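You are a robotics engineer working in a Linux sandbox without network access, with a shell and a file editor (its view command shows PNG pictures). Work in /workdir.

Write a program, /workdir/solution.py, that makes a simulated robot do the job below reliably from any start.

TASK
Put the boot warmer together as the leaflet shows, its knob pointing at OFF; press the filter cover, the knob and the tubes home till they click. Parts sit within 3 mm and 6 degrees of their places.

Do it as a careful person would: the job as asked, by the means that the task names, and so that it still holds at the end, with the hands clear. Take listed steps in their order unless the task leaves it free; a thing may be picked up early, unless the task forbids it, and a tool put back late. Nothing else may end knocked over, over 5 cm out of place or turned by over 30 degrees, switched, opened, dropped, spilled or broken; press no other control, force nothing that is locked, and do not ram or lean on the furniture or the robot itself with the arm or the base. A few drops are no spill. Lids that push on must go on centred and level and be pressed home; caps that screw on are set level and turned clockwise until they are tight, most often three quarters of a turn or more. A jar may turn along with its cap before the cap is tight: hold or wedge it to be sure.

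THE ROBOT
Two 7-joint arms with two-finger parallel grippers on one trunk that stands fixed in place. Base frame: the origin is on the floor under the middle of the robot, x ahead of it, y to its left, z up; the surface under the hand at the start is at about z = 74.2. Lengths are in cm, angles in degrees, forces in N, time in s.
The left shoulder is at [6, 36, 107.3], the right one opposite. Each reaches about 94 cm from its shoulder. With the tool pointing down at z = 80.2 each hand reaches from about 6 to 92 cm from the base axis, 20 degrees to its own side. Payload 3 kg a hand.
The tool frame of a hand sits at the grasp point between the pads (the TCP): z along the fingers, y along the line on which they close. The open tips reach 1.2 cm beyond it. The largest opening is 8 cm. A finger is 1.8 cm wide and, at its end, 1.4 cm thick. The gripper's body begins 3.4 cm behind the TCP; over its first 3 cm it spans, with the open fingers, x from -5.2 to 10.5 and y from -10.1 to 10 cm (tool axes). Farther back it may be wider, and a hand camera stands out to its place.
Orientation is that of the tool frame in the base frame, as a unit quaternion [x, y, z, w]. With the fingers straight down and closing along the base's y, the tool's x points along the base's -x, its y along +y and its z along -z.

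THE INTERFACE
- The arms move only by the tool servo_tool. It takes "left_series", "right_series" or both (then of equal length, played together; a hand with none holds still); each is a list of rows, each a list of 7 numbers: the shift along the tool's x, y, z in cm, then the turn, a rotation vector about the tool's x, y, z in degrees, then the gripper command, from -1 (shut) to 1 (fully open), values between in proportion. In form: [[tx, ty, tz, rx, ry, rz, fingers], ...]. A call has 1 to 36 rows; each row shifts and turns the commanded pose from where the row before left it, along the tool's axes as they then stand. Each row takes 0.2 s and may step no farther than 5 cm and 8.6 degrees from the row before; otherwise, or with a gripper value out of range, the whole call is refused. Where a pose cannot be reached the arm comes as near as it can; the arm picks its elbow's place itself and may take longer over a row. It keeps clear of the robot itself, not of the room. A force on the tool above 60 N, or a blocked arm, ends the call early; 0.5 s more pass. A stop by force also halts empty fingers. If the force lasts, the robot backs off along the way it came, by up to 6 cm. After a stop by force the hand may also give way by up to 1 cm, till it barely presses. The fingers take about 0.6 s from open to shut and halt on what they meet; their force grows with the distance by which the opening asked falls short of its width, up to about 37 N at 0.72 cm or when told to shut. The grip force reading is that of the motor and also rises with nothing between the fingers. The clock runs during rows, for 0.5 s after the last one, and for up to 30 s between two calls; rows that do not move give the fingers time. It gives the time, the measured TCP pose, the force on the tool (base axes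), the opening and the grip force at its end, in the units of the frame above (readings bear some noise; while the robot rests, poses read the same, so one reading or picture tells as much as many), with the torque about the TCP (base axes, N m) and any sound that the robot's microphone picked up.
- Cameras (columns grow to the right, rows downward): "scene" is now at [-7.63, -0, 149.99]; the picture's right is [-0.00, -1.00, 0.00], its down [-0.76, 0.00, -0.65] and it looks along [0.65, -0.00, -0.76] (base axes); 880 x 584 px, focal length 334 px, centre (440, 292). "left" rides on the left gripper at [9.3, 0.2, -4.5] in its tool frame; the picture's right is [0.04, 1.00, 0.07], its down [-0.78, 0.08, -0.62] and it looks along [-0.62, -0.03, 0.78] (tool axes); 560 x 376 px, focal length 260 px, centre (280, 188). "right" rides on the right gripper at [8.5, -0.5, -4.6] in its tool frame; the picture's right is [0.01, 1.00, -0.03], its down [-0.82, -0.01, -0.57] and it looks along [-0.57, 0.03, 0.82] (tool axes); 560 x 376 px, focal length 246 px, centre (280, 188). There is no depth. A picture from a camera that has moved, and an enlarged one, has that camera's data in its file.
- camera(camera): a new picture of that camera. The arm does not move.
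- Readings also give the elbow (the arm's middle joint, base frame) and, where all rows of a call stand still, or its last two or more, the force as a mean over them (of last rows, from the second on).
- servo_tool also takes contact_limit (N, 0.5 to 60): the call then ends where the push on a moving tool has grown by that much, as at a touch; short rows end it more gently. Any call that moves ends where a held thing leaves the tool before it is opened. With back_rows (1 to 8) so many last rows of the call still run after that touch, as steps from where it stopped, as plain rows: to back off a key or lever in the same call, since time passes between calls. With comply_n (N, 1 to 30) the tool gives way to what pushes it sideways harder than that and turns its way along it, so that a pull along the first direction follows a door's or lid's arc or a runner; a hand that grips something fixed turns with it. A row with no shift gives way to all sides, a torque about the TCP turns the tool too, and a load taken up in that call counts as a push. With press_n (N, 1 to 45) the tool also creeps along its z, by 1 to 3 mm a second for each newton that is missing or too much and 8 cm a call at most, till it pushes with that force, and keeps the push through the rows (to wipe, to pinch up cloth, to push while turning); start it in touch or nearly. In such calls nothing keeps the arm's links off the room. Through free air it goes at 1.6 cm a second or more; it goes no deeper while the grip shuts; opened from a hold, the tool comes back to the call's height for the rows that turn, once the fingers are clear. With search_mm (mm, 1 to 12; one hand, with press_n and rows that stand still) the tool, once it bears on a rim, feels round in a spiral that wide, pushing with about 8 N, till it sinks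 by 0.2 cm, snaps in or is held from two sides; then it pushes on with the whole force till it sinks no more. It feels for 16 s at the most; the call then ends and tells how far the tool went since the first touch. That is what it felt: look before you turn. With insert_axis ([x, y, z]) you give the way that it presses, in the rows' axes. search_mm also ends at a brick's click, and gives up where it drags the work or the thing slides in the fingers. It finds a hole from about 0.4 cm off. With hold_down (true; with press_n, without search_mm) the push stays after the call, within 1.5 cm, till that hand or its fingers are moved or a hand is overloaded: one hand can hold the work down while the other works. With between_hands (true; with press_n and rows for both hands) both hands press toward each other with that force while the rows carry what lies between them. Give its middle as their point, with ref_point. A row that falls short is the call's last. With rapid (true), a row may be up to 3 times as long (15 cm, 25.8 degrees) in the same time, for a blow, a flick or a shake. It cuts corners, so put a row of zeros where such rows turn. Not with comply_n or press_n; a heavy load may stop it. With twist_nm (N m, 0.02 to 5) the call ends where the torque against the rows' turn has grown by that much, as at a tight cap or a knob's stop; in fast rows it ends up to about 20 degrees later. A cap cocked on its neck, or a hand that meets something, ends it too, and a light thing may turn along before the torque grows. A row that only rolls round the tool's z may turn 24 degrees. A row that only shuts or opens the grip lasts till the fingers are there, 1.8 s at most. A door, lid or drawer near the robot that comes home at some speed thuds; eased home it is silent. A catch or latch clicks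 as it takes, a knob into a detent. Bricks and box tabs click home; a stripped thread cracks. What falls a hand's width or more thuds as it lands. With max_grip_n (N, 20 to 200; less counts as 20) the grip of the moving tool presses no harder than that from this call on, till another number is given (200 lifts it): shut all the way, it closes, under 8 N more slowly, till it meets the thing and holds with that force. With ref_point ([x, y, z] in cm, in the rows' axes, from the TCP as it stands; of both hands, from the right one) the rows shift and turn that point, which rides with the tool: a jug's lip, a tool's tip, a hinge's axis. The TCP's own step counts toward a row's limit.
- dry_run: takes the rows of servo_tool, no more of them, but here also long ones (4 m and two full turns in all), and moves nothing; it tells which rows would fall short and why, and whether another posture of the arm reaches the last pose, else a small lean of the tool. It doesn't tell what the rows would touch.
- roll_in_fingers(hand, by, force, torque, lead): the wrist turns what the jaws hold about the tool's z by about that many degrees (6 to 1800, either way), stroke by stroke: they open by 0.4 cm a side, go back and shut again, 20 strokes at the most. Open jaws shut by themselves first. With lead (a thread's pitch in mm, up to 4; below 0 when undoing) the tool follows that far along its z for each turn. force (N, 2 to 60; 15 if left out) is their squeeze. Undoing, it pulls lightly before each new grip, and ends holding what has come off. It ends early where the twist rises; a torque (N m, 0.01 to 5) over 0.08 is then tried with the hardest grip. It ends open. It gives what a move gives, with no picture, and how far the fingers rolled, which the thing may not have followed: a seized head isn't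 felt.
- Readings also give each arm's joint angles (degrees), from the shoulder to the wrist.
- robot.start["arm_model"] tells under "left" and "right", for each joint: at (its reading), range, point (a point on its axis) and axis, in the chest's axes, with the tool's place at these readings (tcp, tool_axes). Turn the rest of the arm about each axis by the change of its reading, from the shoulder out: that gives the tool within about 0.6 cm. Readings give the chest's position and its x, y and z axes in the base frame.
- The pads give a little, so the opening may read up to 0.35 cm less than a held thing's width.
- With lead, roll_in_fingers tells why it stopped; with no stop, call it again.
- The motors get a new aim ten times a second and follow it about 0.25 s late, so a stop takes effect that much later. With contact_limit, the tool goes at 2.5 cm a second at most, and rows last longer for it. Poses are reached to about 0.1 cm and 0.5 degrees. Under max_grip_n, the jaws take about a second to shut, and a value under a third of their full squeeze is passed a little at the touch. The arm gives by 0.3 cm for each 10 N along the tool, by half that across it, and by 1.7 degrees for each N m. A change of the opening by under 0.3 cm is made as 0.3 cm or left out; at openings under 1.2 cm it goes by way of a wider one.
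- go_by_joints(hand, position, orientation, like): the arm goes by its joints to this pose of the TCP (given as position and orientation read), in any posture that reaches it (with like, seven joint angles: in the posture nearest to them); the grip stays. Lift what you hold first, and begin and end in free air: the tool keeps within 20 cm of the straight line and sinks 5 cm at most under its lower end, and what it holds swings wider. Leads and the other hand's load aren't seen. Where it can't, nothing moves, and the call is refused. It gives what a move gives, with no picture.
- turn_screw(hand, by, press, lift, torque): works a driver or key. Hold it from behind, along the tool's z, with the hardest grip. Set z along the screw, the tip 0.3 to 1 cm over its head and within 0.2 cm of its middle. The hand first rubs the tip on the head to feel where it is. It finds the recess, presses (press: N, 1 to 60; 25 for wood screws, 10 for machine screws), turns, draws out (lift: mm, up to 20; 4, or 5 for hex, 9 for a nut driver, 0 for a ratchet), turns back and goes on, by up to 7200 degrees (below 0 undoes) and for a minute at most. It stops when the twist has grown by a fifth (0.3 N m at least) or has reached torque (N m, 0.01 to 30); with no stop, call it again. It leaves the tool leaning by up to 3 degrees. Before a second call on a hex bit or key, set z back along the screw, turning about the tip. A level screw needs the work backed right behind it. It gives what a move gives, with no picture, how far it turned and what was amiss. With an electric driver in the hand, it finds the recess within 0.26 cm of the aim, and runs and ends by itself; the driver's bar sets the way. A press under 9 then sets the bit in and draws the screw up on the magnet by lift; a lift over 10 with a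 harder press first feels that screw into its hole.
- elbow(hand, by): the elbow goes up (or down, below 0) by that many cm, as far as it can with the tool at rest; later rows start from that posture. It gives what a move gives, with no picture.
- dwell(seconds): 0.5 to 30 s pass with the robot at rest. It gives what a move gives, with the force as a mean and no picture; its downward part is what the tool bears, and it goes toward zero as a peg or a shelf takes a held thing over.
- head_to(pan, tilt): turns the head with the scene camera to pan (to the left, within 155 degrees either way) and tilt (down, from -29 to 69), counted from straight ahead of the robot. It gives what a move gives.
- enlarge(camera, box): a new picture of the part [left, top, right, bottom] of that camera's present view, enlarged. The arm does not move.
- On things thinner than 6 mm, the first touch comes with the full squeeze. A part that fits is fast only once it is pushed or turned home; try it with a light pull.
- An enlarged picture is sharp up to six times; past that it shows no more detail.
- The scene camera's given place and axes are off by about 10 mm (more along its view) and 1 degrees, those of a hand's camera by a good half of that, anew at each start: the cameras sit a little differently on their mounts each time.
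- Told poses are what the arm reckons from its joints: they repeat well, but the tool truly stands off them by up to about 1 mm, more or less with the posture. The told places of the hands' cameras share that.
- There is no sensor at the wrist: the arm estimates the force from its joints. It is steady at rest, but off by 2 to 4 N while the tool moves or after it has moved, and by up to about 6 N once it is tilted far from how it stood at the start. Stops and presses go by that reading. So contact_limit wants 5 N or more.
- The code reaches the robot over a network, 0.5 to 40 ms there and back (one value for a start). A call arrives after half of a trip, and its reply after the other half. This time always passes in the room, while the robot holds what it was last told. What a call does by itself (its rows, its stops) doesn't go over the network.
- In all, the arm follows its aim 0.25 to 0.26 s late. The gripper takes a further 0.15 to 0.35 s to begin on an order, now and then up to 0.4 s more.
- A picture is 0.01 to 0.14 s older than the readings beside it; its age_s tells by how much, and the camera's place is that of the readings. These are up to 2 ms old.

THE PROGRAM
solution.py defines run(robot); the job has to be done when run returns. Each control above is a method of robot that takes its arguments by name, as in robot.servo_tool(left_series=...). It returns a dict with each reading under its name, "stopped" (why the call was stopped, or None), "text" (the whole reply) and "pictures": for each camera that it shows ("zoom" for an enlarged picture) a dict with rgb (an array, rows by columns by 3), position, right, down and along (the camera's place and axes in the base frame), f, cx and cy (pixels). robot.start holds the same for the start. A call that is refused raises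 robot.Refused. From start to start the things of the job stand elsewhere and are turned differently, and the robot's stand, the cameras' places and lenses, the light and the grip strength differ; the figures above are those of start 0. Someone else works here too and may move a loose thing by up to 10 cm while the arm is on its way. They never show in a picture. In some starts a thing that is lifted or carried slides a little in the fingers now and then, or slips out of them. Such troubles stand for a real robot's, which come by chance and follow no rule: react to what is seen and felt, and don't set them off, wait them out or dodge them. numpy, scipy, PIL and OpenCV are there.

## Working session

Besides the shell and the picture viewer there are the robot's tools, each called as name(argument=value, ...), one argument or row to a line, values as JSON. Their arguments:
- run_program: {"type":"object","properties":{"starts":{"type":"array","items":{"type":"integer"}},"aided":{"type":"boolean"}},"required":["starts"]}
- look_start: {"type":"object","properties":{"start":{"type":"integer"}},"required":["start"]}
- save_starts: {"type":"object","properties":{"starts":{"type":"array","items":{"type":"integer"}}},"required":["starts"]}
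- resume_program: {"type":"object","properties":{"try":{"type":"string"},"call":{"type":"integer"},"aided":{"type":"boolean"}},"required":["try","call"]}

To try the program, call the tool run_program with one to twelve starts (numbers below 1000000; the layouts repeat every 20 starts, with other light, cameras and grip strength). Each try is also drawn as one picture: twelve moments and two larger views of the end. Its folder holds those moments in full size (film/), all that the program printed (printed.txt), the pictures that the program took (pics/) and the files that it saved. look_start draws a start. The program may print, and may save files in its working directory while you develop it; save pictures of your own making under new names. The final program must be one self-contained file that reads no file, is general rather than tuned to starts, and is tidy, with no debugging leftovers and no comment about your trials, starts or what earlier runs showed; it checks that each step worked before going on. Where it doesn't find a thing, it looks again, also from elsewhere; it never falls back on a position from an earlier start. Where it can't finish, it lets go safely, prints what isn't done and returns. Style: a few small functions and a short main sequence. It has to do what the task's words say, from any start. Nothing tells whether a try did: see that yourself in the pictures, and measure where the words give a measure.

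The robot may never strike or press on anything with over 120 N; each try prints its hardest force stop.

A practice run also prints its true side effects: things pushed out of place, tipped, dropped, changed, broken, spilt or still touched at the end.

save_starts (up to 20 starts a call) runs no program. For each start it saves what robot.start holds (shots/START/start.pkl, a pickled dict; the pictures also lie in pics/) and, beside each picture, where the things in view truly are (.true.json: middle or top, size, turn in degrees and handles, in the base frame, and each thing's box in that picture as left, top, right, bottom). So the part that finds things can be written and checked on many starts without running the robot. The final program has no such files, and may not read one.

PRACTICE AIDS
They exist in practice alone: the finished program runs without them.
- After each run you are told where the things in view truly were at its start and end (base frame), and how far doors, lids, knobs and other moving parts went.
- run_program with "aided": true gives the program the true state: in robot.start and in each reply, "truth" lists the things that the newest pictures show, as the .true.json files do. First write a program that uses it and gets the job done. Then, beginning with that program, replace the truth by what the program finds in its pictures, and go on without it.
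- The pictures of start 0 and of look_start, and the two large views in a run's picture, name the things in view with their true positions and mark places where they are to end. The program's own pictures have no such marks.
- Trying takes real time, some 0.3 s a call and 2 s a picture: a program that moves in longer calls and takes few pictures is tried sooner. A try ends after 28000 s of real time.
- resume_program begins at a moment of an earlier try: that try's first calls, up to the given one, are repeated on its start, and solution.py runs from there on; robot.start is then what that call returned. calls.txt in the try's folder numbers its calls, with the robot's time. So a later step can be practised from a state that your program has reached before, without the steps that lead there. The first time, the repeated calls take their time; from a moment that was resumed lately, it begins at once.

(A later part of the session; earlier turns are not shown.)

run_program(
  starts=[276,277,278,279,280,281,282,283,284,285,286,287],
)

```text
start 276: the program ran to its end; ended at 643 s after 244 calls; force stops 0; side effects: none; picture: runs/071_start276/film.png
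truly, at the start (base frame, cm): boot warmer base middle [60.6, -19.8, 77.0], turned -95.0 degrees; felt filter middle [43.3, 21.8, 74.4], turned -154.0 degrees; drip cup middle [38.9, -14.8, 74.3], turned 150.0 degrees; nozzle middle [64.0, 12.1, 76.9], turned 156.0 degrees; drip cup middle [45.2, -20.7, 74.3], turned -19.0 degrees; nozzle middle [45.4, -13.3, 76.9], turned 133.0 degrees; filter cover middle [47.3, -31.2, 74.6], turned 97.0 degrees; timer knob middle [43.6, 9.0, 74.4], turned -99.0 degrees; air tube middle [53.3, -1.7, 75.2], turned 84.0 degrees; air tube middle [65.4, -40.0, 75.2], turned 35.0 degrees; leaflet middle [86.5, -4.2, 86.6], turned -91.0 degrees; worn sole brush middle [55.6, 30.0, 75.6], turned -96.0 degrees
truly, at the end (base frame, cm): boot warmer base middle [60.6, -19.8, 77.0], turned -95.0 degrees; felt filter middle [57.5, -15.3, 79.3], turned -95.0 degrees; drip cup middle [64.5, -14.2, 81.3], turned -135.0 degrees; nozzle middle [64.5, -14.3, 94.5], turned 108.0 degrees; drip cup middle [63.5, -25.9, 81.3], turned 56.0 degrees; nozzle middle [63.5, -25.9, 94.5], turned 158.0 degrees; filter cover middle [57.4, -15.3, 79.5], turned 85.0 degrees; timer knob middle [56.5, -24.2, 79.3], turned -94.0 degrees; air tube middle [64.5, -14.3, 85.5], turned -95.0 degrees; air tube middle [63.5, -25.9, 85.5], turned -95.0 degrees; thumb nut middle [52.0, 48.5, 76.9], turned -101.0 degrees; boot scraper middle [61.6, 46.6, 78.3], turned -101.0 degrees
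The boot warmer is put together.

start 277: the program ran to its end; ended at 690 s after 245 calls; force stops 0; side effects: none; picture: runs/071_start277/film.png
truly, at the start (base frame, cm): boot warmer base middle [51.6, 5.2, 76.8], turned -81.0 degrees; felt filter middle [40.5, -14.9, 74.1], turned 78.0 degrees; drip cup middle [64.2, -14.4, 74.1], turned -124.0 degrees; nozzle middle [39.3, 24.8, 76.7], turned -177.0 degrees; drip cup middle [54.6, -10.7, 74.1], turned -109.0 degrees; nozzle middle [40.0, -6.4, 76.7], turned -148.0 degrees; filter cover middle [37.8, 6.1, 74.3], turned -41.0 degrees; timer knob middle [32.1, 34.4, 74.1], turned 75.0 degrees; air tube middle [52.0, 27.4, 75.0], turned -143.0 degrees; air tube middle [66.6, 6.1, 75.0], turned 1.0 degrees; worn sole brush middle [39.7, 41.7, 75.4], turned -100.0 degrees; leaflet middle [82.3, 18.0, 86.9], turned -91.0 degrees; boot scraper middle [47.1, 60.9, 78.1], turned -80.0 degrees; thumb nut middle [37.2, 59.2, 76.8], turned -80.0 degrees
truly, at the end (base frame, cm): boot warmer base middle [51.5, 5.3, 76.8], turned -81.0 degrees; felt filter middle [47.2, 9.0, 79.1], turned 99.0 degrees; drip cup middle [55.9, -0.2, 81.2], turned -100.0 degrees; nozzle middle [54.1, 11.7, 94.7], turned 151.0 degrees; drip cup middle [54.0, 11.7, 81.2], turned -115.0 degrees; nozzle middle [55.9, -0.1, 94.7], turned -125.0 degrees; filter cover middle [47.2, 9.0, 79.4], turned -81.0 degrees; timer knob middle [48.5, -0.1, 79.1], turned -81.0 degrees; air tube middle [55.9, -0.1, 85.5], turned -126.0 degrees; air tube middle [54.0, 11.7, 85.5], turned -65.0 degrees; thumb nut middle [37.2, 59.2, 76.8], turned -80.0 degrees; boot scraper middle [47.1, 60.9, 78.1], turned -80.0 degrees;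 worn sole brush middle [39.7, 41.7, 75.4], turned -100.0 degrees; new sole brush middle [47.1, 60.9, 76.2], turned -80.0 degrees; thumb nut middle [56.9, 62.6, 76.8], turned -80.0 degrees
The boot warmer is put together.

start 278: the program ran to its end; ended at 797 s after 270 calls; force stops 0; side effects: none; picture: runs/071_start278/film.png
truly, at the start (base frame, cm): boot warmer base middle [57.2, 0.2, 77.9], turned -99.0 degrees; felt filter middle [61.6, -18.7, 74.9], turned -97.0 degrees; drip cup middle [70.4, -24.6, 74.9], turned -31.0 degrees; nozzle middle [72.2, 11.6, 77.8], turned 151.0 degrees; drip cup middle [40.2, -0.5, 74.9], turned 81.0 degrees; nozzle middle [60.0, -26.3, 77.8], turned -31.0 degrees; filter cover middle [67.9, 18.9, 75.2], turned -15.0 degrees; timer knob middle [45.1, -24.8, 74.9], turned -59.0 degrees; air tube middle [48.2, 21.2, 75.9], turned -114.0 degrees; air tube middle [39.9, -15.2, 75.9], turned -33.0 degrees; worn sole brush middle [59.2, 38.6, 76.1], turned -86.0 degrees; leaflet middle [87.0, -3.0, 86.5], turned -91.0 degrees; boot scraper middle [48.1, 56.6, 78.7], turned -92.0 degrees
truly, at the end (base frame, cm): boot warmer base middle [57.2, 0.2, 77.9], turned -99.0 degrees; felt filter middle [54.0, 5.6, 80.4], turned -99.0 degrees; drip cup middle [59.9, -6.9, 82.7], turned -19.0 degrees; nozzle middle [62.0, 6.1, 97.5], turned 142.0 degrees; drip cup middle [62.0, 6.2, 82.7], turned 41.0 degrees; nozzle middle [59.9, -6.8, 97.5], turned -36.0 degrees; filter cover middle [54.0, 5.6, 80.7], turned -99.0 degrees; timer knob middle [52.2, -4.3, 80.4], turned -99.0 degrees; air tube middle [62.0, 6.1, 87.4], turned -71.0 degrees; air tube middle [59.9, -6.8, 87.4], turned -85.0 degrees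; thumb nut middle [38.4, 57.0, 77.4], turned -92.0 degrees; boot scraper middle [48.1, 56.6, 78.7], turned -92.0 degrees; new sole brush middle [48.1, 56.6, 76.8], turned -92.0 degrees; thumb nut middle [57.8, 56.3, 77.4], turned -92.0 degrees
truly, parts that move: light switch rocker turns from -7 (shut) to 7 (open) degrees: 7 at the start, 7 to 7 on the way, 7 at the end
Setback: the tube does not lie as it was seen.
Setback: the tube does not lie as it was seen.
The boot warmer is put together.

start 279: the program ran to its end; ended at 722 s after 270 calls; force stops 0; side effects: none; picture: runs/071_start279/film.png
truly, at the start (base frame, cm): boot warmer base middle [62.1, -9.0, 78.2], turned -102.0 degrees; felt filter middle [62.9, 9.1, 75.5], turned 105.0 degrees; drip cup middle [74.3, -16.8, 75.5], turned -103.0 degrees; nozzle middle [50.6, 10.0, 78.1], turned -9.0 degrees; drip cup middle [59.2, -30.3, 75.5], turned -98.0 degrees; nozzle middle [71.6, -39.8, 78.1], turned 30.0 degrees; filter cover middle [49.4, -8.9, 75.8], turned -7.0 degrees; timer knob middle [57.3, 20.8, 75.5], turned 96.0 degrees; air tube middle [76.5, 12.9, 76.4], turned -68.0 degrees; air tube middle [44.5, -33.7, 76.4], turned 142.0 degrees; worn sole brush middle [58.6, 27.3, 76.9], turned -90.0 degrees; boot scraper middle [56.5, 45.2, 79.6], turned -81.0 degrees; new sole brush middle [56.5, 45.2, 77.6], turned -81.0 degrees; thumb nut middle [66.4, 46.8, 78.2], turned -81.0 degrees; thumb nut middle [46.7, 43.6, 78.2], turned -81.0 degrees
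truly, at the end (base frame, cm): boot warmer base middle [62.0, -9.0, 78.2], turned -102.0 degrees; felt filter middle [59.5, -4.1, 80.4], turned 78.0 degrees; drip cup middle [66.5, -4.2, 82.4], turned -87.0 degrees; nozzle middle [64.2, -15.4, 95.5], turned -48.0 degrees; drip cup middle [64.1, -15.4, 82.4], turned -64.0 degrees; nozzle middle [66.6, -4.0, 95.5], turned 78.0 degrees; filter cover middle [59.5, -4.2, 80.6], turned 78.0 degrees; timer knob middle [57.4, -12.8, 80.4], turned -102.0 degrees; air tube middle [64.1, -15.4, 86.6], turned -72.0 degrees; air tube middle [66.5, -4.1, 86.6], turned -87.0 degrees; thumb nut middle [46.7, 43.6, 78.2], turned -81.0 degrees; boot scraper middle [56.5, 45.2, 79.6], turned -81.0 degrees; new sole brush middle [56.5, 45.2, 77.6], turned -81.0 degrees
truly, parts that move: light switch rocker turns from -7 (shut) to 7 (open) degrees: 7 at the start, 7 to 7 on the way, 7 at the end
The boot warmer is put together.

start 280: the program ran to its end; ended at 766 s after 272 calls; force stops 0; side effects: none; picture: runs/071_start280/film.png
truly, at the start (base frame, cm): boot warmer base middle [64.1, 10.3, 77.6], turned 4.0 degrees; felt filter middle [54.7, 22.7, 75.0], turned 134.0 degrees; drip cup middle [67.7, -8.0, 75.0], turned 165.0 degrees; nozzle middle [58.5, 32.0, 77.5], turned 91.0 degrees; drip cup middle [69.8, -17.0, 75.0], turned 147.0 degrees; nozzle middle [48.4, 5.9, 77.5], turned -45.0 degrees; filter cover middle [56.8, -4.7, 75.3], turned 80.0 degrees; timer knob middle [75.7, 34.0, 75.0], turned -122.0 degrees; air tube middle [62.6, 39.2, 75.9], turned 100.0 degrees; air tube middle [57.6, -16.7, 75.9], turned -52.0 degrees; worn sole brush middle [60.2, 46.4, 76.3], turned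 -80.0 degrees
truly, at the end (base frame, cm): boot warmer base middle [64.1, 10.3, 77.6], turned 4.0 degrees; felt filter middle [60.2, 6.5, 79.8], turned -176.0 degrees; drip cup middle [69.6, 14.0, 81.8], turned -149.0 degrees; nozzle middle [69.6, 14.1, 94.8], turned 143.0 degrees; drip cup middle [58.1, 13.2, 81.8], turned 169.0 degrees; nozzle middle [58.1, 13.1, 94.8], turned 20.0 degrees; filter cover middle [60.2, 6.4, 80.1], turned 4.0 degrees; timer knob middle [69.0, 6.9, 79.9], turned 4.0 degrees; air tube middle [69.6, 14.0, 86.0], turned 140.0 degrees; air tube middle [58.1, 13.2, 86.0], turned -71.0 degrees; thumb nut middle [52.3, 66.8, 77.6], turned -89.0 degrees
The boot warmer is put together.

start 281: the program ran to its end; ended at 631 s after 237 calls; force stops 0; side effects: none; picture: runs/071_start281/film.png
truly, at the start (base frame, cm): boot warmer base middle [56.8, -14.4, 77.2], turned -7.0 degrees; felt filter middle [46.9, -28.8, 74.5], turned 38.0 degrees; drip cup middle [38.2, -9.3, 74.4], turned 163.0 degrees; nozzle middle [67.1, 4.5, 77.1], turned 177.0 degrees; drip cup middle [51.5, 18.0, 74.4], turned -166.0 degrees; nozzle middle [30.8, -32.6, 77.1], turned -36.0 degrees; filter cover middle [57.9, -28.3, 74.7], turned -148.0 degrees; timer knob middle [32.1, -11.8, 74.5], turned 118.0 degrees; air tube middle [47.5, 6.4, 75.4], turned -24.0 degrees; air tube middle [39.8, -38.0, 75.4], turned 84.0 degrees; worn sole brush middle [54.7, 27.4, 75.7], turned -106.0 degrees; thumb nut middle [63.4, 41.2, 77.0], turned -112.0 degrees; boot scraper middle [54.6, 44.7, 78.3], turned -112.0 degrees; new sole brush middle [54.6, 44.7, 76.4], turned -112.0 degrees; thumb nut middle [45.7, 48.2, 77.0], turned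 -112.0 degrees
truly, at the end (base frame, cm): boot warmer base middle [56.8, -14.4, 77.2], turned -7.0 degrees; felt filter middle [52.0, -17.5, 79.5], turned 173.0 degrees; drip cup middle [51.3, -10.3, 81.6], turned 143.0 degrees; nozzle middle [51.2, -10.3, 95.2], turned 121.0 degrees; drip cup middle [63.2, -11.7, 81.6], turned -157.0 degrees; nozzle middle [63.2, -11.7, 95.2], turned -18.0 degrees; filter cover middle [52.0, -17.6, 79.8], turned -7.0 degrees; timer knob middle [61.1, -18.9, 79.5], turned -7.0 degrees; air tube middle [51.2, -10.3, 86.0], turned 83.0 degrees; air tube middle [63.2, -11.7, 86.0], turned -82.0 degrees; thumb nut middle [45.7, 48.2, 77.0], turned -112.0 degrees; boot scraper middle [54.6, 44.7, 78.3], turned -112.0 degrees; new sole brush middle [54.6, 44.7, 76.4], turned -112.0 degrees
The boot warmer is put together.

start 282: the program ran to its end; ended at 751 s after 274 calls; force stops 0; side effects: none; picture: runs/071_start282/film.png
truly, at the start (base frame, cm): boot warmer base middle [62.0, -18.8, 78.1], turned -109.0 degrees; felt filter middle [54.0, 6.2, 75.3], turned -147.0 degrees; drip cup middle [56.2, -41.7, 75.3], turned 75.0 degrees; nozzle middle [65.3, 10.6, 78.0], turned -53.0 degrees; drip cup middle [74.6, -24.0, 75.3], turned -8.0 degrees; nozzle middle [45.4, -9.4, 78.0], turned 17.0 degrees; filter cover middle [43.3, -18.0, 75.6], turned -92.0 degrees; timer knob middle [73.0, -36.9, 75.3], turned 93.0 degrees; air tube middle [76.5, 3.6, 76.2], turned -8.0 degrees; air tube middle [45.5, -39.5, 76.2], turned 124.0 degrees; worn sole brush middle [63.7, 23.3, 76.6], turned -93.0 degrees; boot scraper middle [60.3, 43.4, 79.4], turned -95.0 degrees; thumb nut middle [70.3, 42.5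, 78.0], turned -95.0 degrees; new sole brush middle [60.3, 43.4, 77.4], turned -95.0 degrees
truly, at the end (base frame, cm): boot warmer base middle [62.0, -18.8, 78.1], turned -109.0 degrees; felt filter middle [59.9, -13.4, 80.5], turned -108.0 degrees; drip cup middle [63.5, -25.7, 82.6], turned 74.0 degrees; nozzle middle [67.3, -14.1, 96.3], turned -55.0 degrees; drip cup middle [67.3, -14.2, 82.6], turned 83.0 degrees; nozzle middle [63.4, -25.7, 96.3], turned 2.0 degrees; filter cover middle [59.9, -13.4, 80.7], turned -108.0 degrees; timer knob middle [56.7, -22.2, 80.5], turned -109.0 degrees; air tube middle [63.4, -25.7, 87.0], turned 129.0 degrees; air tube middle [67.3, -14.2, 87.0], turned -79.0 degrees; thumb nut middle [50.2, 44.4, 78.0], turned -95.0 degrees; boot scraper middle [60.3, 43.4, 79.4], turned -95.0 degrees
truly, parts that move: light switch rocker turns from -7 (shut) to 7 (open) degrees: 7 at the start, 7 to 7 on the way, 7 at the end
The boot warmer is put together.

start 283: the program ran to its end; ended at 960 s after 348 calls; force stops 0; side effects: none; picture: runs/071_start283/film.png
truly, at the start (base frame, cm): boot warmer base middle [66.4, -16.6, 77.0], turned -93.0 degrees; felt filter middle [63.1, 7.5, 74.2], turned -130.0 degrees; drip cup middle [48.5, -38.6, 74.1], turned 119.0 degrees; nozzle middle [57.3, 16.5, 76.9], turned -128.0 degrees; drip cup middle [80.8, -25.4, 74.1], turned 111.0 degrees; nozzle middle [81.0, -12.4, 76.9], turned 53.0 degrees; filter cover middle [50.1, -16.1, 74.4], turned -161.0 degrees; timer knob middle [51.8, -5.9, 74.2], turned 132.0 degrees; air tube middle [77.1, 11.1, 75.1], turned 54.0 degrees; air tube middle [70.3, -38.9, 75.1], turned 21.0 degrees; thumb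 nut middle [55.8, 44.7, 76.7], turned -98.0 degrees; boot scraper middle [65.4, 43.2, 78.0], turned -98.0 degrees; new sole brush middle [65.4, 43.2, 76.1], turned -98.0 degrees; thumb nut middle [74.9, 41.8, 76.7], turned -98.0 degrees
truly, at the end (base frame, cm): boot warmer base middle [66.4, -16.6, 77.0], turned -93.0 degrees; felt filter middle [62.9, -11.8, 79.4], turned -93.0 degrees; drip cup middle [70.3, -10.5, 81.5], turned 162.0 degrees; nozzle middle [70.3, -10.6, 95.5], turned -145.0 degrees; drip cup middle [69.7, -23.0, 81.5], turned 47.0 degrees; nozzle middle [69.7, -22.9, 95.5], turned 100.0 degrees; filter cover middle [62.9, -11.9, 79.6], turned -93.0 degrees; timer knob middle [62.2, -21.4, 79.4], turned -93.0 degrees; air tube middle [69.7, -22.9, 86.0], turned -162.0 degrees; air tube middle [70.3, -10.6, 86.0], turned -75.0 degrees; thumb nut middle [55.8, 44.7, 76.7], turned -98.0 degrees
Setback: the felt does not sit well in the fingers.
Setback: the tube slipped.
Setback: the tube does not sit well in the fingers.
Setback: the cup slipped.
Setback: the cup slipped.
The boot warmer is put together.

start 284: the program ran to its end; ended at 770 s after 276 calls; force stops 0; side effects: none; picture: runs/071_start284/film.png
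truly, at the start (base frame, cm): boot warmer base middle [66.6, -18.6, 77.5], turned 163.0 degrees; felt filter middle [79.0, 10.9, 74.6], turned 114.0 degrees; drip cup middle [50.0, 15.3, 74.6], turned 49.0 degrees; nozzle middle [67.2, -0.3, 77.4], turned -116.0 degrees; drip cup middle [45.4, -8.4, 74.6], turned -103.0 degrees; nozzle middle [44.1, -25.4, 77.4], turned -170.0 degrees; filter cover middle [56.1, 1.1, 74.9], turned 127.0 degrees; timer knob middle [56.3, -27.2, 74.6], turned -19.0 degrees; air tube middle [61.5, 21.9, 75.6], turned -178.0 degrees; air tube middle [69.5, 10.6, 81.4], turned -86.0 degrees; worn sole brush middle [63.5, 35.4, 75.9], turned -89.0 degrees
truly, at the end (base frame, cm): boot warmer base middle [66.6, -18.6, 77.5], turned 163.0 degrees; felt filter middle [72.2, -16.2, 80.0], turned 164.0 degrees; drip cup middle [71.6, -24.0, 82.2], turned -16.0 degrees; nozzle middle [71.7, -23.9, 96.5], turned -152.0 degrees; drip cup middle [59.5, -20.3, 82.2], turned -153.0 degrees; nozzle middle [59.5, -20.3, 96.5], turned 172.0 degrees; filter cover middle [72.1, -16.2, 80.2], turned -16.0 degrees; timer knob middle [62.9, -13.2, 80.0], turned 163.0 degrees; air tube middle [71.6, -23.9, 86.8], turned 133.0 degrees; air tube middle [59.5, -20.3, 86.8], turned -50.0 degrees; thumb nut middle [54.4, 53.6, 77.2], turned -90.0 degrees
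Setback: the tube does not lie as it was seen.
Setback: the tube does not lie as it was seen.
The boot warmer is put together.

start 285: the program ran to its end; ended at 635 s after 238 calls; force stops 0; side effects: none; picture: runs/071_start285/film.png
truly, at the start (base frame, cm): boot warmer base middle [58.4, 2.9, 78.2], turned 8.0 degrees; felt filter middle [45.7, 21.9, 75.5], turned 98.0 degrees; drip cup middle [66.2, -12.5, 75.5], turned -156.0 degrees; nozzle middle [69.0, 26.0, 78.1], turned 9.0 degrees; drip cup middle [71.4, -28.4, 75.5], turned 76.0 degrees; nozzle middle [42.6, -13.3, 78.1], turned 85.0 degrees; filter cover middle [56.6, -14.7, 75.7], turned -2.0 degrees; timer knob middle [54.2, 22.2, 75.5], turned -58.0 degrees; air tube middle [72.8, -11.8, 76.4], turned -73.0 degrees; air tube middle [56.7, -27.4, 76.4], turned -30.0 degrees; worn sole brush middle [55.3, 34.7, 76.8], turned -94.0 degrees; boot scraper middle [54.9, 55.0, 79.6], turned -88.0 degrees; new sole brush middle [54.9, 55.0, 77.6], turned -88.0 degrees; leaflet middle [91.9, -0.4, 89.0], turned -91.0 degrees; thumb nut middle [44.8, 54.7, 78.2], turned -88.0 degrees
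truly, at the end (base frame, cm): boot warmer base middle [58.3, 2.7, 78.2], turned 8.0 degrees; felt filter middle [54.5, -1.4, 80.5], turned 8.0 degrees; drip cup middle [52.0, 5.4, 82.5], turned -150.0 degrees; nozzle middle [63.8, 6.9, 95.9], turned 9.0 degrees; drip cup middle [63.8, 7.0, 82.5], turned 96.0 degrees; nozzle middle [52.0, 5.4, 95.9], turned 139.0 degrees; filter cover middle [54.6, -1.4, 80.7], turned 7.0 degrees; timer knob middle [63.6, -0.4, 80.5], turned 8.0 degrees; air tube middle [52.0, 5.4, 86.8], turned -73.0 degrees; air tube middle [63.7, 7.0, 86.8], turned -83.0 degrees; thumb nut middle [44.8, 54.7, 78.2], turned -88.0 degrees; boot scraper middle [54.9, 55.0, 79.6], turned -88.0 degrees; new sole brush middle [54.9, 55.0, 77.6], turned -88.0 degrees
Setback: the tube does not lie as it was seen.
The boot warmer is put together.

start 286: the program ran to its end; ended at 690 s after 241 calls; force stops 0; side effects: none; picture: runs/071_start286/film.png
truly, at the start (base frame, cm): boot warmer base middle [65.6, -13.8, 76.7], turned -79.0 degrees; felt filter middle [52.4, 1.4, 74.0], turned -59.0 degrees; drip cup middle [82.3, 11.1, 74.0], turned -63.0 degrees; nozzle middle [64.2, 2.9, 76.7], turned -158.0 degrees; drip cup middle [72.1, -44.9, 74.0], turned -111.0 degrees; nozzle middle [48.1, -30.5, 76.7], turned -119.0 degrees; filter cover middle [63.1, -42.2, 74.3], turned 111.0 degrees; timer knob middle [82.8, -25.9, 74.0], turned 25.0 degrees; air tube middle [81.6, -8.5, 74.9], turned -17.0 degrees; air tube middle [66.4, -31.3, 74.9], turned -104.0 degrees; worn sole brush middle [70.9, 22.1, 75.2], turned -70.0 degrees; thumb nut middle [55.6, 34.5, 76.5], turned -68.0 degrees; boot scraper middle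 [64.5, 38.0, 77.8], turned -68.0 degrees; new sole brush middle [64.5, 38.0, 76.0], turned -68.0 degrees; thumb nut middle [73.5, 41.6, 76.5], turned -68.0 degrees
truly, at the end (base frame, cm): boot warmer base middle [65.6, -13.8, 76.7], turned -79.0 degrees; felt filter middle [61.2, -10.2, 79.1], turned -79.0 degrees; drip cup middle [67.9, -7.1, 81.2], turned -106.0 degrees; nozzle middle [70.2, -19.2, 94.9], turned -160.0 degrees; drip cup middle [70.2, -19.1, 81.2], turned -63.0 degrees; nozzle middle [68.0, -7.2, 94.9], turned -104.0 degrees; filter cover middle [61.1, -10.2, 79.4], turned 101.0 degrees; timer knob middle [62.7, -19.4, 79.1], turned -79.0 degrees; air tube middle [67.9, -7.2, 85.6], turned -79.0 degrees; air tube middle [70.2, -19.1, 85.6], turned -94.0 degrees
truly, parts that move: light switch rocker turns from -7 (shut) to 7 (open) degrees: 7 at the start, 7 to 7 on the way, 7 at the end
The boot warmer is put together.

start 287: the program ran to its end; ended at 670 s after 247 calls; force stops 0; side effects: none; picture: runs/071_start287/film.png
truly, at the start (base frame, cm): boot warmer base middle [67.6, 0.8, 77.8], turned -132.0 degrees; felt filter middle [46.0, 10.5, 75.1], turned 57.0 degrees; drip cup middle [48.0, -6.3, 75.0], turned 148.0 degrees; nozzle middle [54.3, 7.9, 77.7], turned -36.0 degrees; drip cup middle [67.1, -21.5, 75.0], turned -24.0 degrees; nozzle middle [60.7, -23.1, 77.7], turned 7.0 degrees; filter cover middle [65.6, 28.9, 75.3], turned 140.0 degrees; timer knob middle [76.2, -18.6, 75.1], turned -98.0 degrees; air tube middle [53.3, 28.4, 75.9], turned -92.0 degrees; air tube middle [49.7, -20.9, 75.9], turned 142.0 degrees; worn sole brush middle [66.0, 40.8, 76.3], turned -107.0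 degrees
truly, at the end (base frame, cm): boot warmer base middle [67.6, 0.8, 77.8], turned -132.0 degrees; felt filter middle [67.7, 6.4, 80.1], turned 48.0 degrees; drip cup middle [66.1, -6.0, 82.1], turned 164.0 degrees; nozzle middle [66.2, -6.0, 95.6], turned -88.0 degrees; drip cup middle [74.1, 2.9, 82.1], turned 87.0 degrees; nozzle middle [74.1, 2.9, 95.6], turned -36.0 degrees; filter cover middle [67.7, 6.4, 80.3], turned 48.0 degrees; timer knob middle [61.5, -0.3, 80.1], turned -131.0 degrees; air tube middle [66.2, -6.0, 86.4], turned 93.0 degrees; air tube middle [74.1, 2.9, 86.4], turned -102.0 degrees; thumb nut middle [52.4, 62.8, 77.7], turned -102.0 degrees; boot scraper middle [61.9, 60.7, 79.0], turned -102.0 degrees
truly, parts that move: light switch rocker turns from -7 (shut) to 7 (open) degrees: 7 at the start, 7 to 7 on the way, 7 at the end
Setback: the fingers missed the knob.
The boot warmer is put together.
```

```bash
cd /workdir; md5sum solution.py; cat dev/ends.py; cd dev; python3 ends.py <<'EOF'
276 60.6 -19.8 77.0 -95|57.5 -15.3 79.3 -95|57.4 -15.3 79.5 85|56.5 -24.2 79.3 -94|64.5 -14.3 85.5|63.5 -25.9 85.5|64.5 -14.2 81.3|63.5 -25.9 81.3|64.5 -14.3 94.5|63.5 -25.9 94.5
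277 51.5 5.3 76.8 -81|47.2 9.0 79.1 99|47.2 9.0 79.4 -81|48.5 -0.1 79.1 -81|55.9 -0.1 85.5|54.0 11.7 85.5|55.9 -0.2 81.2|54.0 11.7 81.2|54.1 11.7 94.7|55.9 -0.1 94.7
278 57.2 0.2 77.9 -99|54.0 5.6 80.4 -99|54.0 5.6 80.7 -99|52.2 -4.3 80.4 -99|62.0 6.1 87.4|59.9 -6.8 87.4|59.9 -6.9 82.7|62.0 6.2 82.7|62.0 6.1 97.5|59.9 -6.8 97.5
279 62.0 -9.0 78.2 -102|59.5 -4.1 80.4 78|59.5 -4.2 80.6 78|57.4 -12.8 80.4 -102|64.1 -15.4 86.6|66.5 -4.1 86.6|66.5 -4.2 82.4|64.1 -15.4 82.4|64.2 -15.4 95.5|66.6 -4.0 95.5
280 64.1 10.3 77.6 4|60.2 6.5 79.8 -176|60.2 6.4 80.1 4|69.0 6.9 79.9 4|69.6 14.0 86.0|58.1 13.2 86.0|69.6 14.0 81.8|58.1 13.2 81.8|69.6 14.1 94.8|58.1 13.1 94.8
281 56.8 -14.4 77.2 -7|52.0 -17.5 79.5 173|52.0 -17.6 79.8 -7|61.1 -18.9 79.5 -7|51.2 -10.3 86.0|63.2 -11.7 86.0|51.3 -10.3 81.6|63.2 -11.7 81.6|51.2 -10.3 95.2|63.2 -11.7 95.2
282 62.0 -18.8 78.1 -109|59.9 -13.4 80.5 -108|59.9 -13.4 80.7 -108|56.7 -22.2 80.5 -109|63.4 -25.7 87.0|67.3 -14.2 87.0|63.5 -25.7 82.6|67.3 -14.2 82.6|67.3 -14.1 96.3|63.4 -25.7 96.3
283 66.4 -16.6 77.0 -93|62.9 -11.8 79.4 -93|62.9 -11.9 79.6 -93|62.2 -21.4 79.4 -93|69.7 -22.9 86.0|70.3 -10.6 86.0|70.3 -10.5 81.5|69.7 -23.0 81.5|70.3 -10.6 95.5|69.7 -22.9 95.5
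284 66.6 -18.6 77.5 163|72.2 -16.2 80.0 164|72.1 -16.2 80.2 -16|62.9 -13.2 80.0 163|71.6 -23.9 86.8|59.5 -20.3 86.8|71.6 -24.0 82.2|59.5 -20.3 82.2|71.7 -23.9 96.5|59.5 -20.3 96.5
285 58.3 2.7 78.2 8|54.5 -1.4 80.5 8|54.6 -1.4 80.7 7|63.6 -0.4 80.5 8|52.0 5.4 86.8|63.7 7.0 86.8|52.0 5.4 82.5|63.8 7.0 82.5|63.8 6.9 95.9|52.0 5.4 95.9
286 65.6 -13.8 76.7 -79|61.2 -10.2 79.1 -79|61.1 -10.2 79.4 101|62.7 -19.4 79.1 -79|67.9 -7.2 85.6|70.2 -19.1 85.6|67.9 -7.1 81.2|70.2 -19.1 81.2|70.2 -19.2 94.9|68.0 -7.2 94.9
287 67.6 0.8 77.8 -132|67.7 6.4 80.1 48|67.7 6.4 80.3 48|61.5 -0.3 80.1 -131|66.2 -6.0 86.4|74.1 2.9 86.4|66.1 -6.0 82.1|74.1 2.9 82.1|66.2 -6.0 95.6|74.1 2.9 95.6
EOF
```

```text
f733bf16e928888b38e3bbcbe836060c  solution.py
"""Rows: start, then base x y z yaw | felt | cover | knob (x y z yaw) | tube tube cup cup nozzle nozzle (x y z)."""
import sys, numpy as np
sys.path.insert(0,'/workdir')
import solution as S
def check(line):
    v=[float(t) for t in line.replace('|',' ').replace(',',' ').split()]
    st=int(v[0]); v=v[1:]
    base,felt,cover,knob=np.reshape(v[:16],(4,4)); rest=np.reshape(v[16:],(6,3))
    names=['felt','cover','knob','tube','tube','cup','cup','nozzle','nozzle']
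    P=np.vstack([felt[:3],cover[:3],knob[:3],rest])
    L=(P-base[:3])@S.turn(z=base[3])[:3,:3]
    K={n:S.Kind(n,1.0) for n in S.SOLIDS}
    M=[]
    for n,l in zip(names,L):
        c=[np.r_[s.spot,s.floor]+K[n].middle*[0,0,1]-K['base'].middle for s in S.SEATS if s.name==n]
        M.append(min(c,key=lambda m:np.linalg.norm(m*1.15-l)))
    M=np.array(M); sc=(M*L).sum()/(M*M).sum()
    distinct=len({tuple(m.round(2)) for m in M})==9
    e=np.linalg.norm(L-sc*M,axis=1)
    w=lambda a,p:(a+p/2)%p-p/2
    print(st,'scale %.3f'%sc,'worst %.1f mm (%s)'%(10*e.max(),names[e.argmax()]),'dz mm',(10*(L-sc*M)[:,2]).round(1).tolist(),'yaw felt/cover/knob',w(felt[3]-base[3],180),w(cover[3]-base[3],180),w(knob[3]-base[3],360),distinct)
for line in sys.stdin:
    if line.strip(): check(line)
276 scale 1.088 worst 1.2 mm (felt) dz mm [0.4, 0.1, 0.5, 0.1, 0.1, 0.2, 0.2, 0.2, 0.2] yaw felt/cover/knob 0.0 0.0 1.0 True
277 scale 1.115 worst 1.3 mm (cup) dz mm [-0.1, 0.5, -0.0, 0.1, 0.1, 0.2, 0.2, -0.0, -0.0] yaw felt/cover/knob 0.0 0.0 0.0 True
278 scale 1.220 worst 1.2 mm (cup) dz mm [-0.3, 0.1, -0.2, -0.1, -0.1, 0.1, 0.1, 0.1, 0.1] yaw felt/cover/knob 0.0 0.0 0.0 True
279 scale 1.076 worst 1.6 mm (cup) dz mm [-0.3, -0.6, -0.2, 0.0, 0.0, -0.3, -0.3, 0.1, 0.1] yaw felt/cover/knob 0.0 0.0 0.0 True
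280 scale 1.071 worst 1.5 mm (nozzle) dz mm [-0.2, 0.5, 0.9, 0.4, 0.4, -0.1, -0.1, -0.1, -0.1] yaw felt/cover/knob 0.0 0.0 0.0 True
281 scale 1.120 worst 1.4 mm (tube) dz mm [-0.2, 0.4, -0.1, 0.6, 0.6, -0.0, -0.0, 0.1, 0.1] yaw felt/cover/knob 0.0 0.0 0.0 True
282 scale 1.135 worst 1.3 mm (cup) dz mm [0.5, 0.1, 0.6, 0.5, 0.5, 0.4, 0.4, -0.2, -0.2] yaw felt/cover/knob 1.0 1.0 0.0 True
283 scale 1.152 worst 1.1 mm (cup) dz mm [0.1, -0.3, 0.2, 0.2, 0.2, -0.3, -0.3, 0.0, 0.0] yaw felt/cover/knob 0.0 0.0 0.0 True
284 scale 1.183 worst 1.5 mm (nozzle) dz mm [0.4, -0.0, 0.6, 0.7, 0.7, 0.5, 0.5, -0.0, -0.0] yaw felt/cover/knob 1.0 1.0 0.0 True
285 scale 1.103 worst 1.3 mm (cup) dz mm [0.1, -0.2, 0.2, -0.0, -0.0, -0.3, -0.3, -0.1, -0.1] yaw felt/cover/knob 0.0 -1.0 0.0 True
286 scale 1.134 worst 1.3 mm (felt) dz mm [0.5, 1.1, 0.6, 0.6, 0.6, 0.4, 0.4, -0.1, -0.1] yaw felt/cover/knob 0.0 0.0 0.0 True
287 scale 1.106 worst 1.2 mm (cup) dz mm [0.0, -0.3, 0.1, -0.3, -0.3, -0.5, -0.5, 0.3, 0.3] yaw felt/cover/knob 0.0 0.0 1.0 True
```

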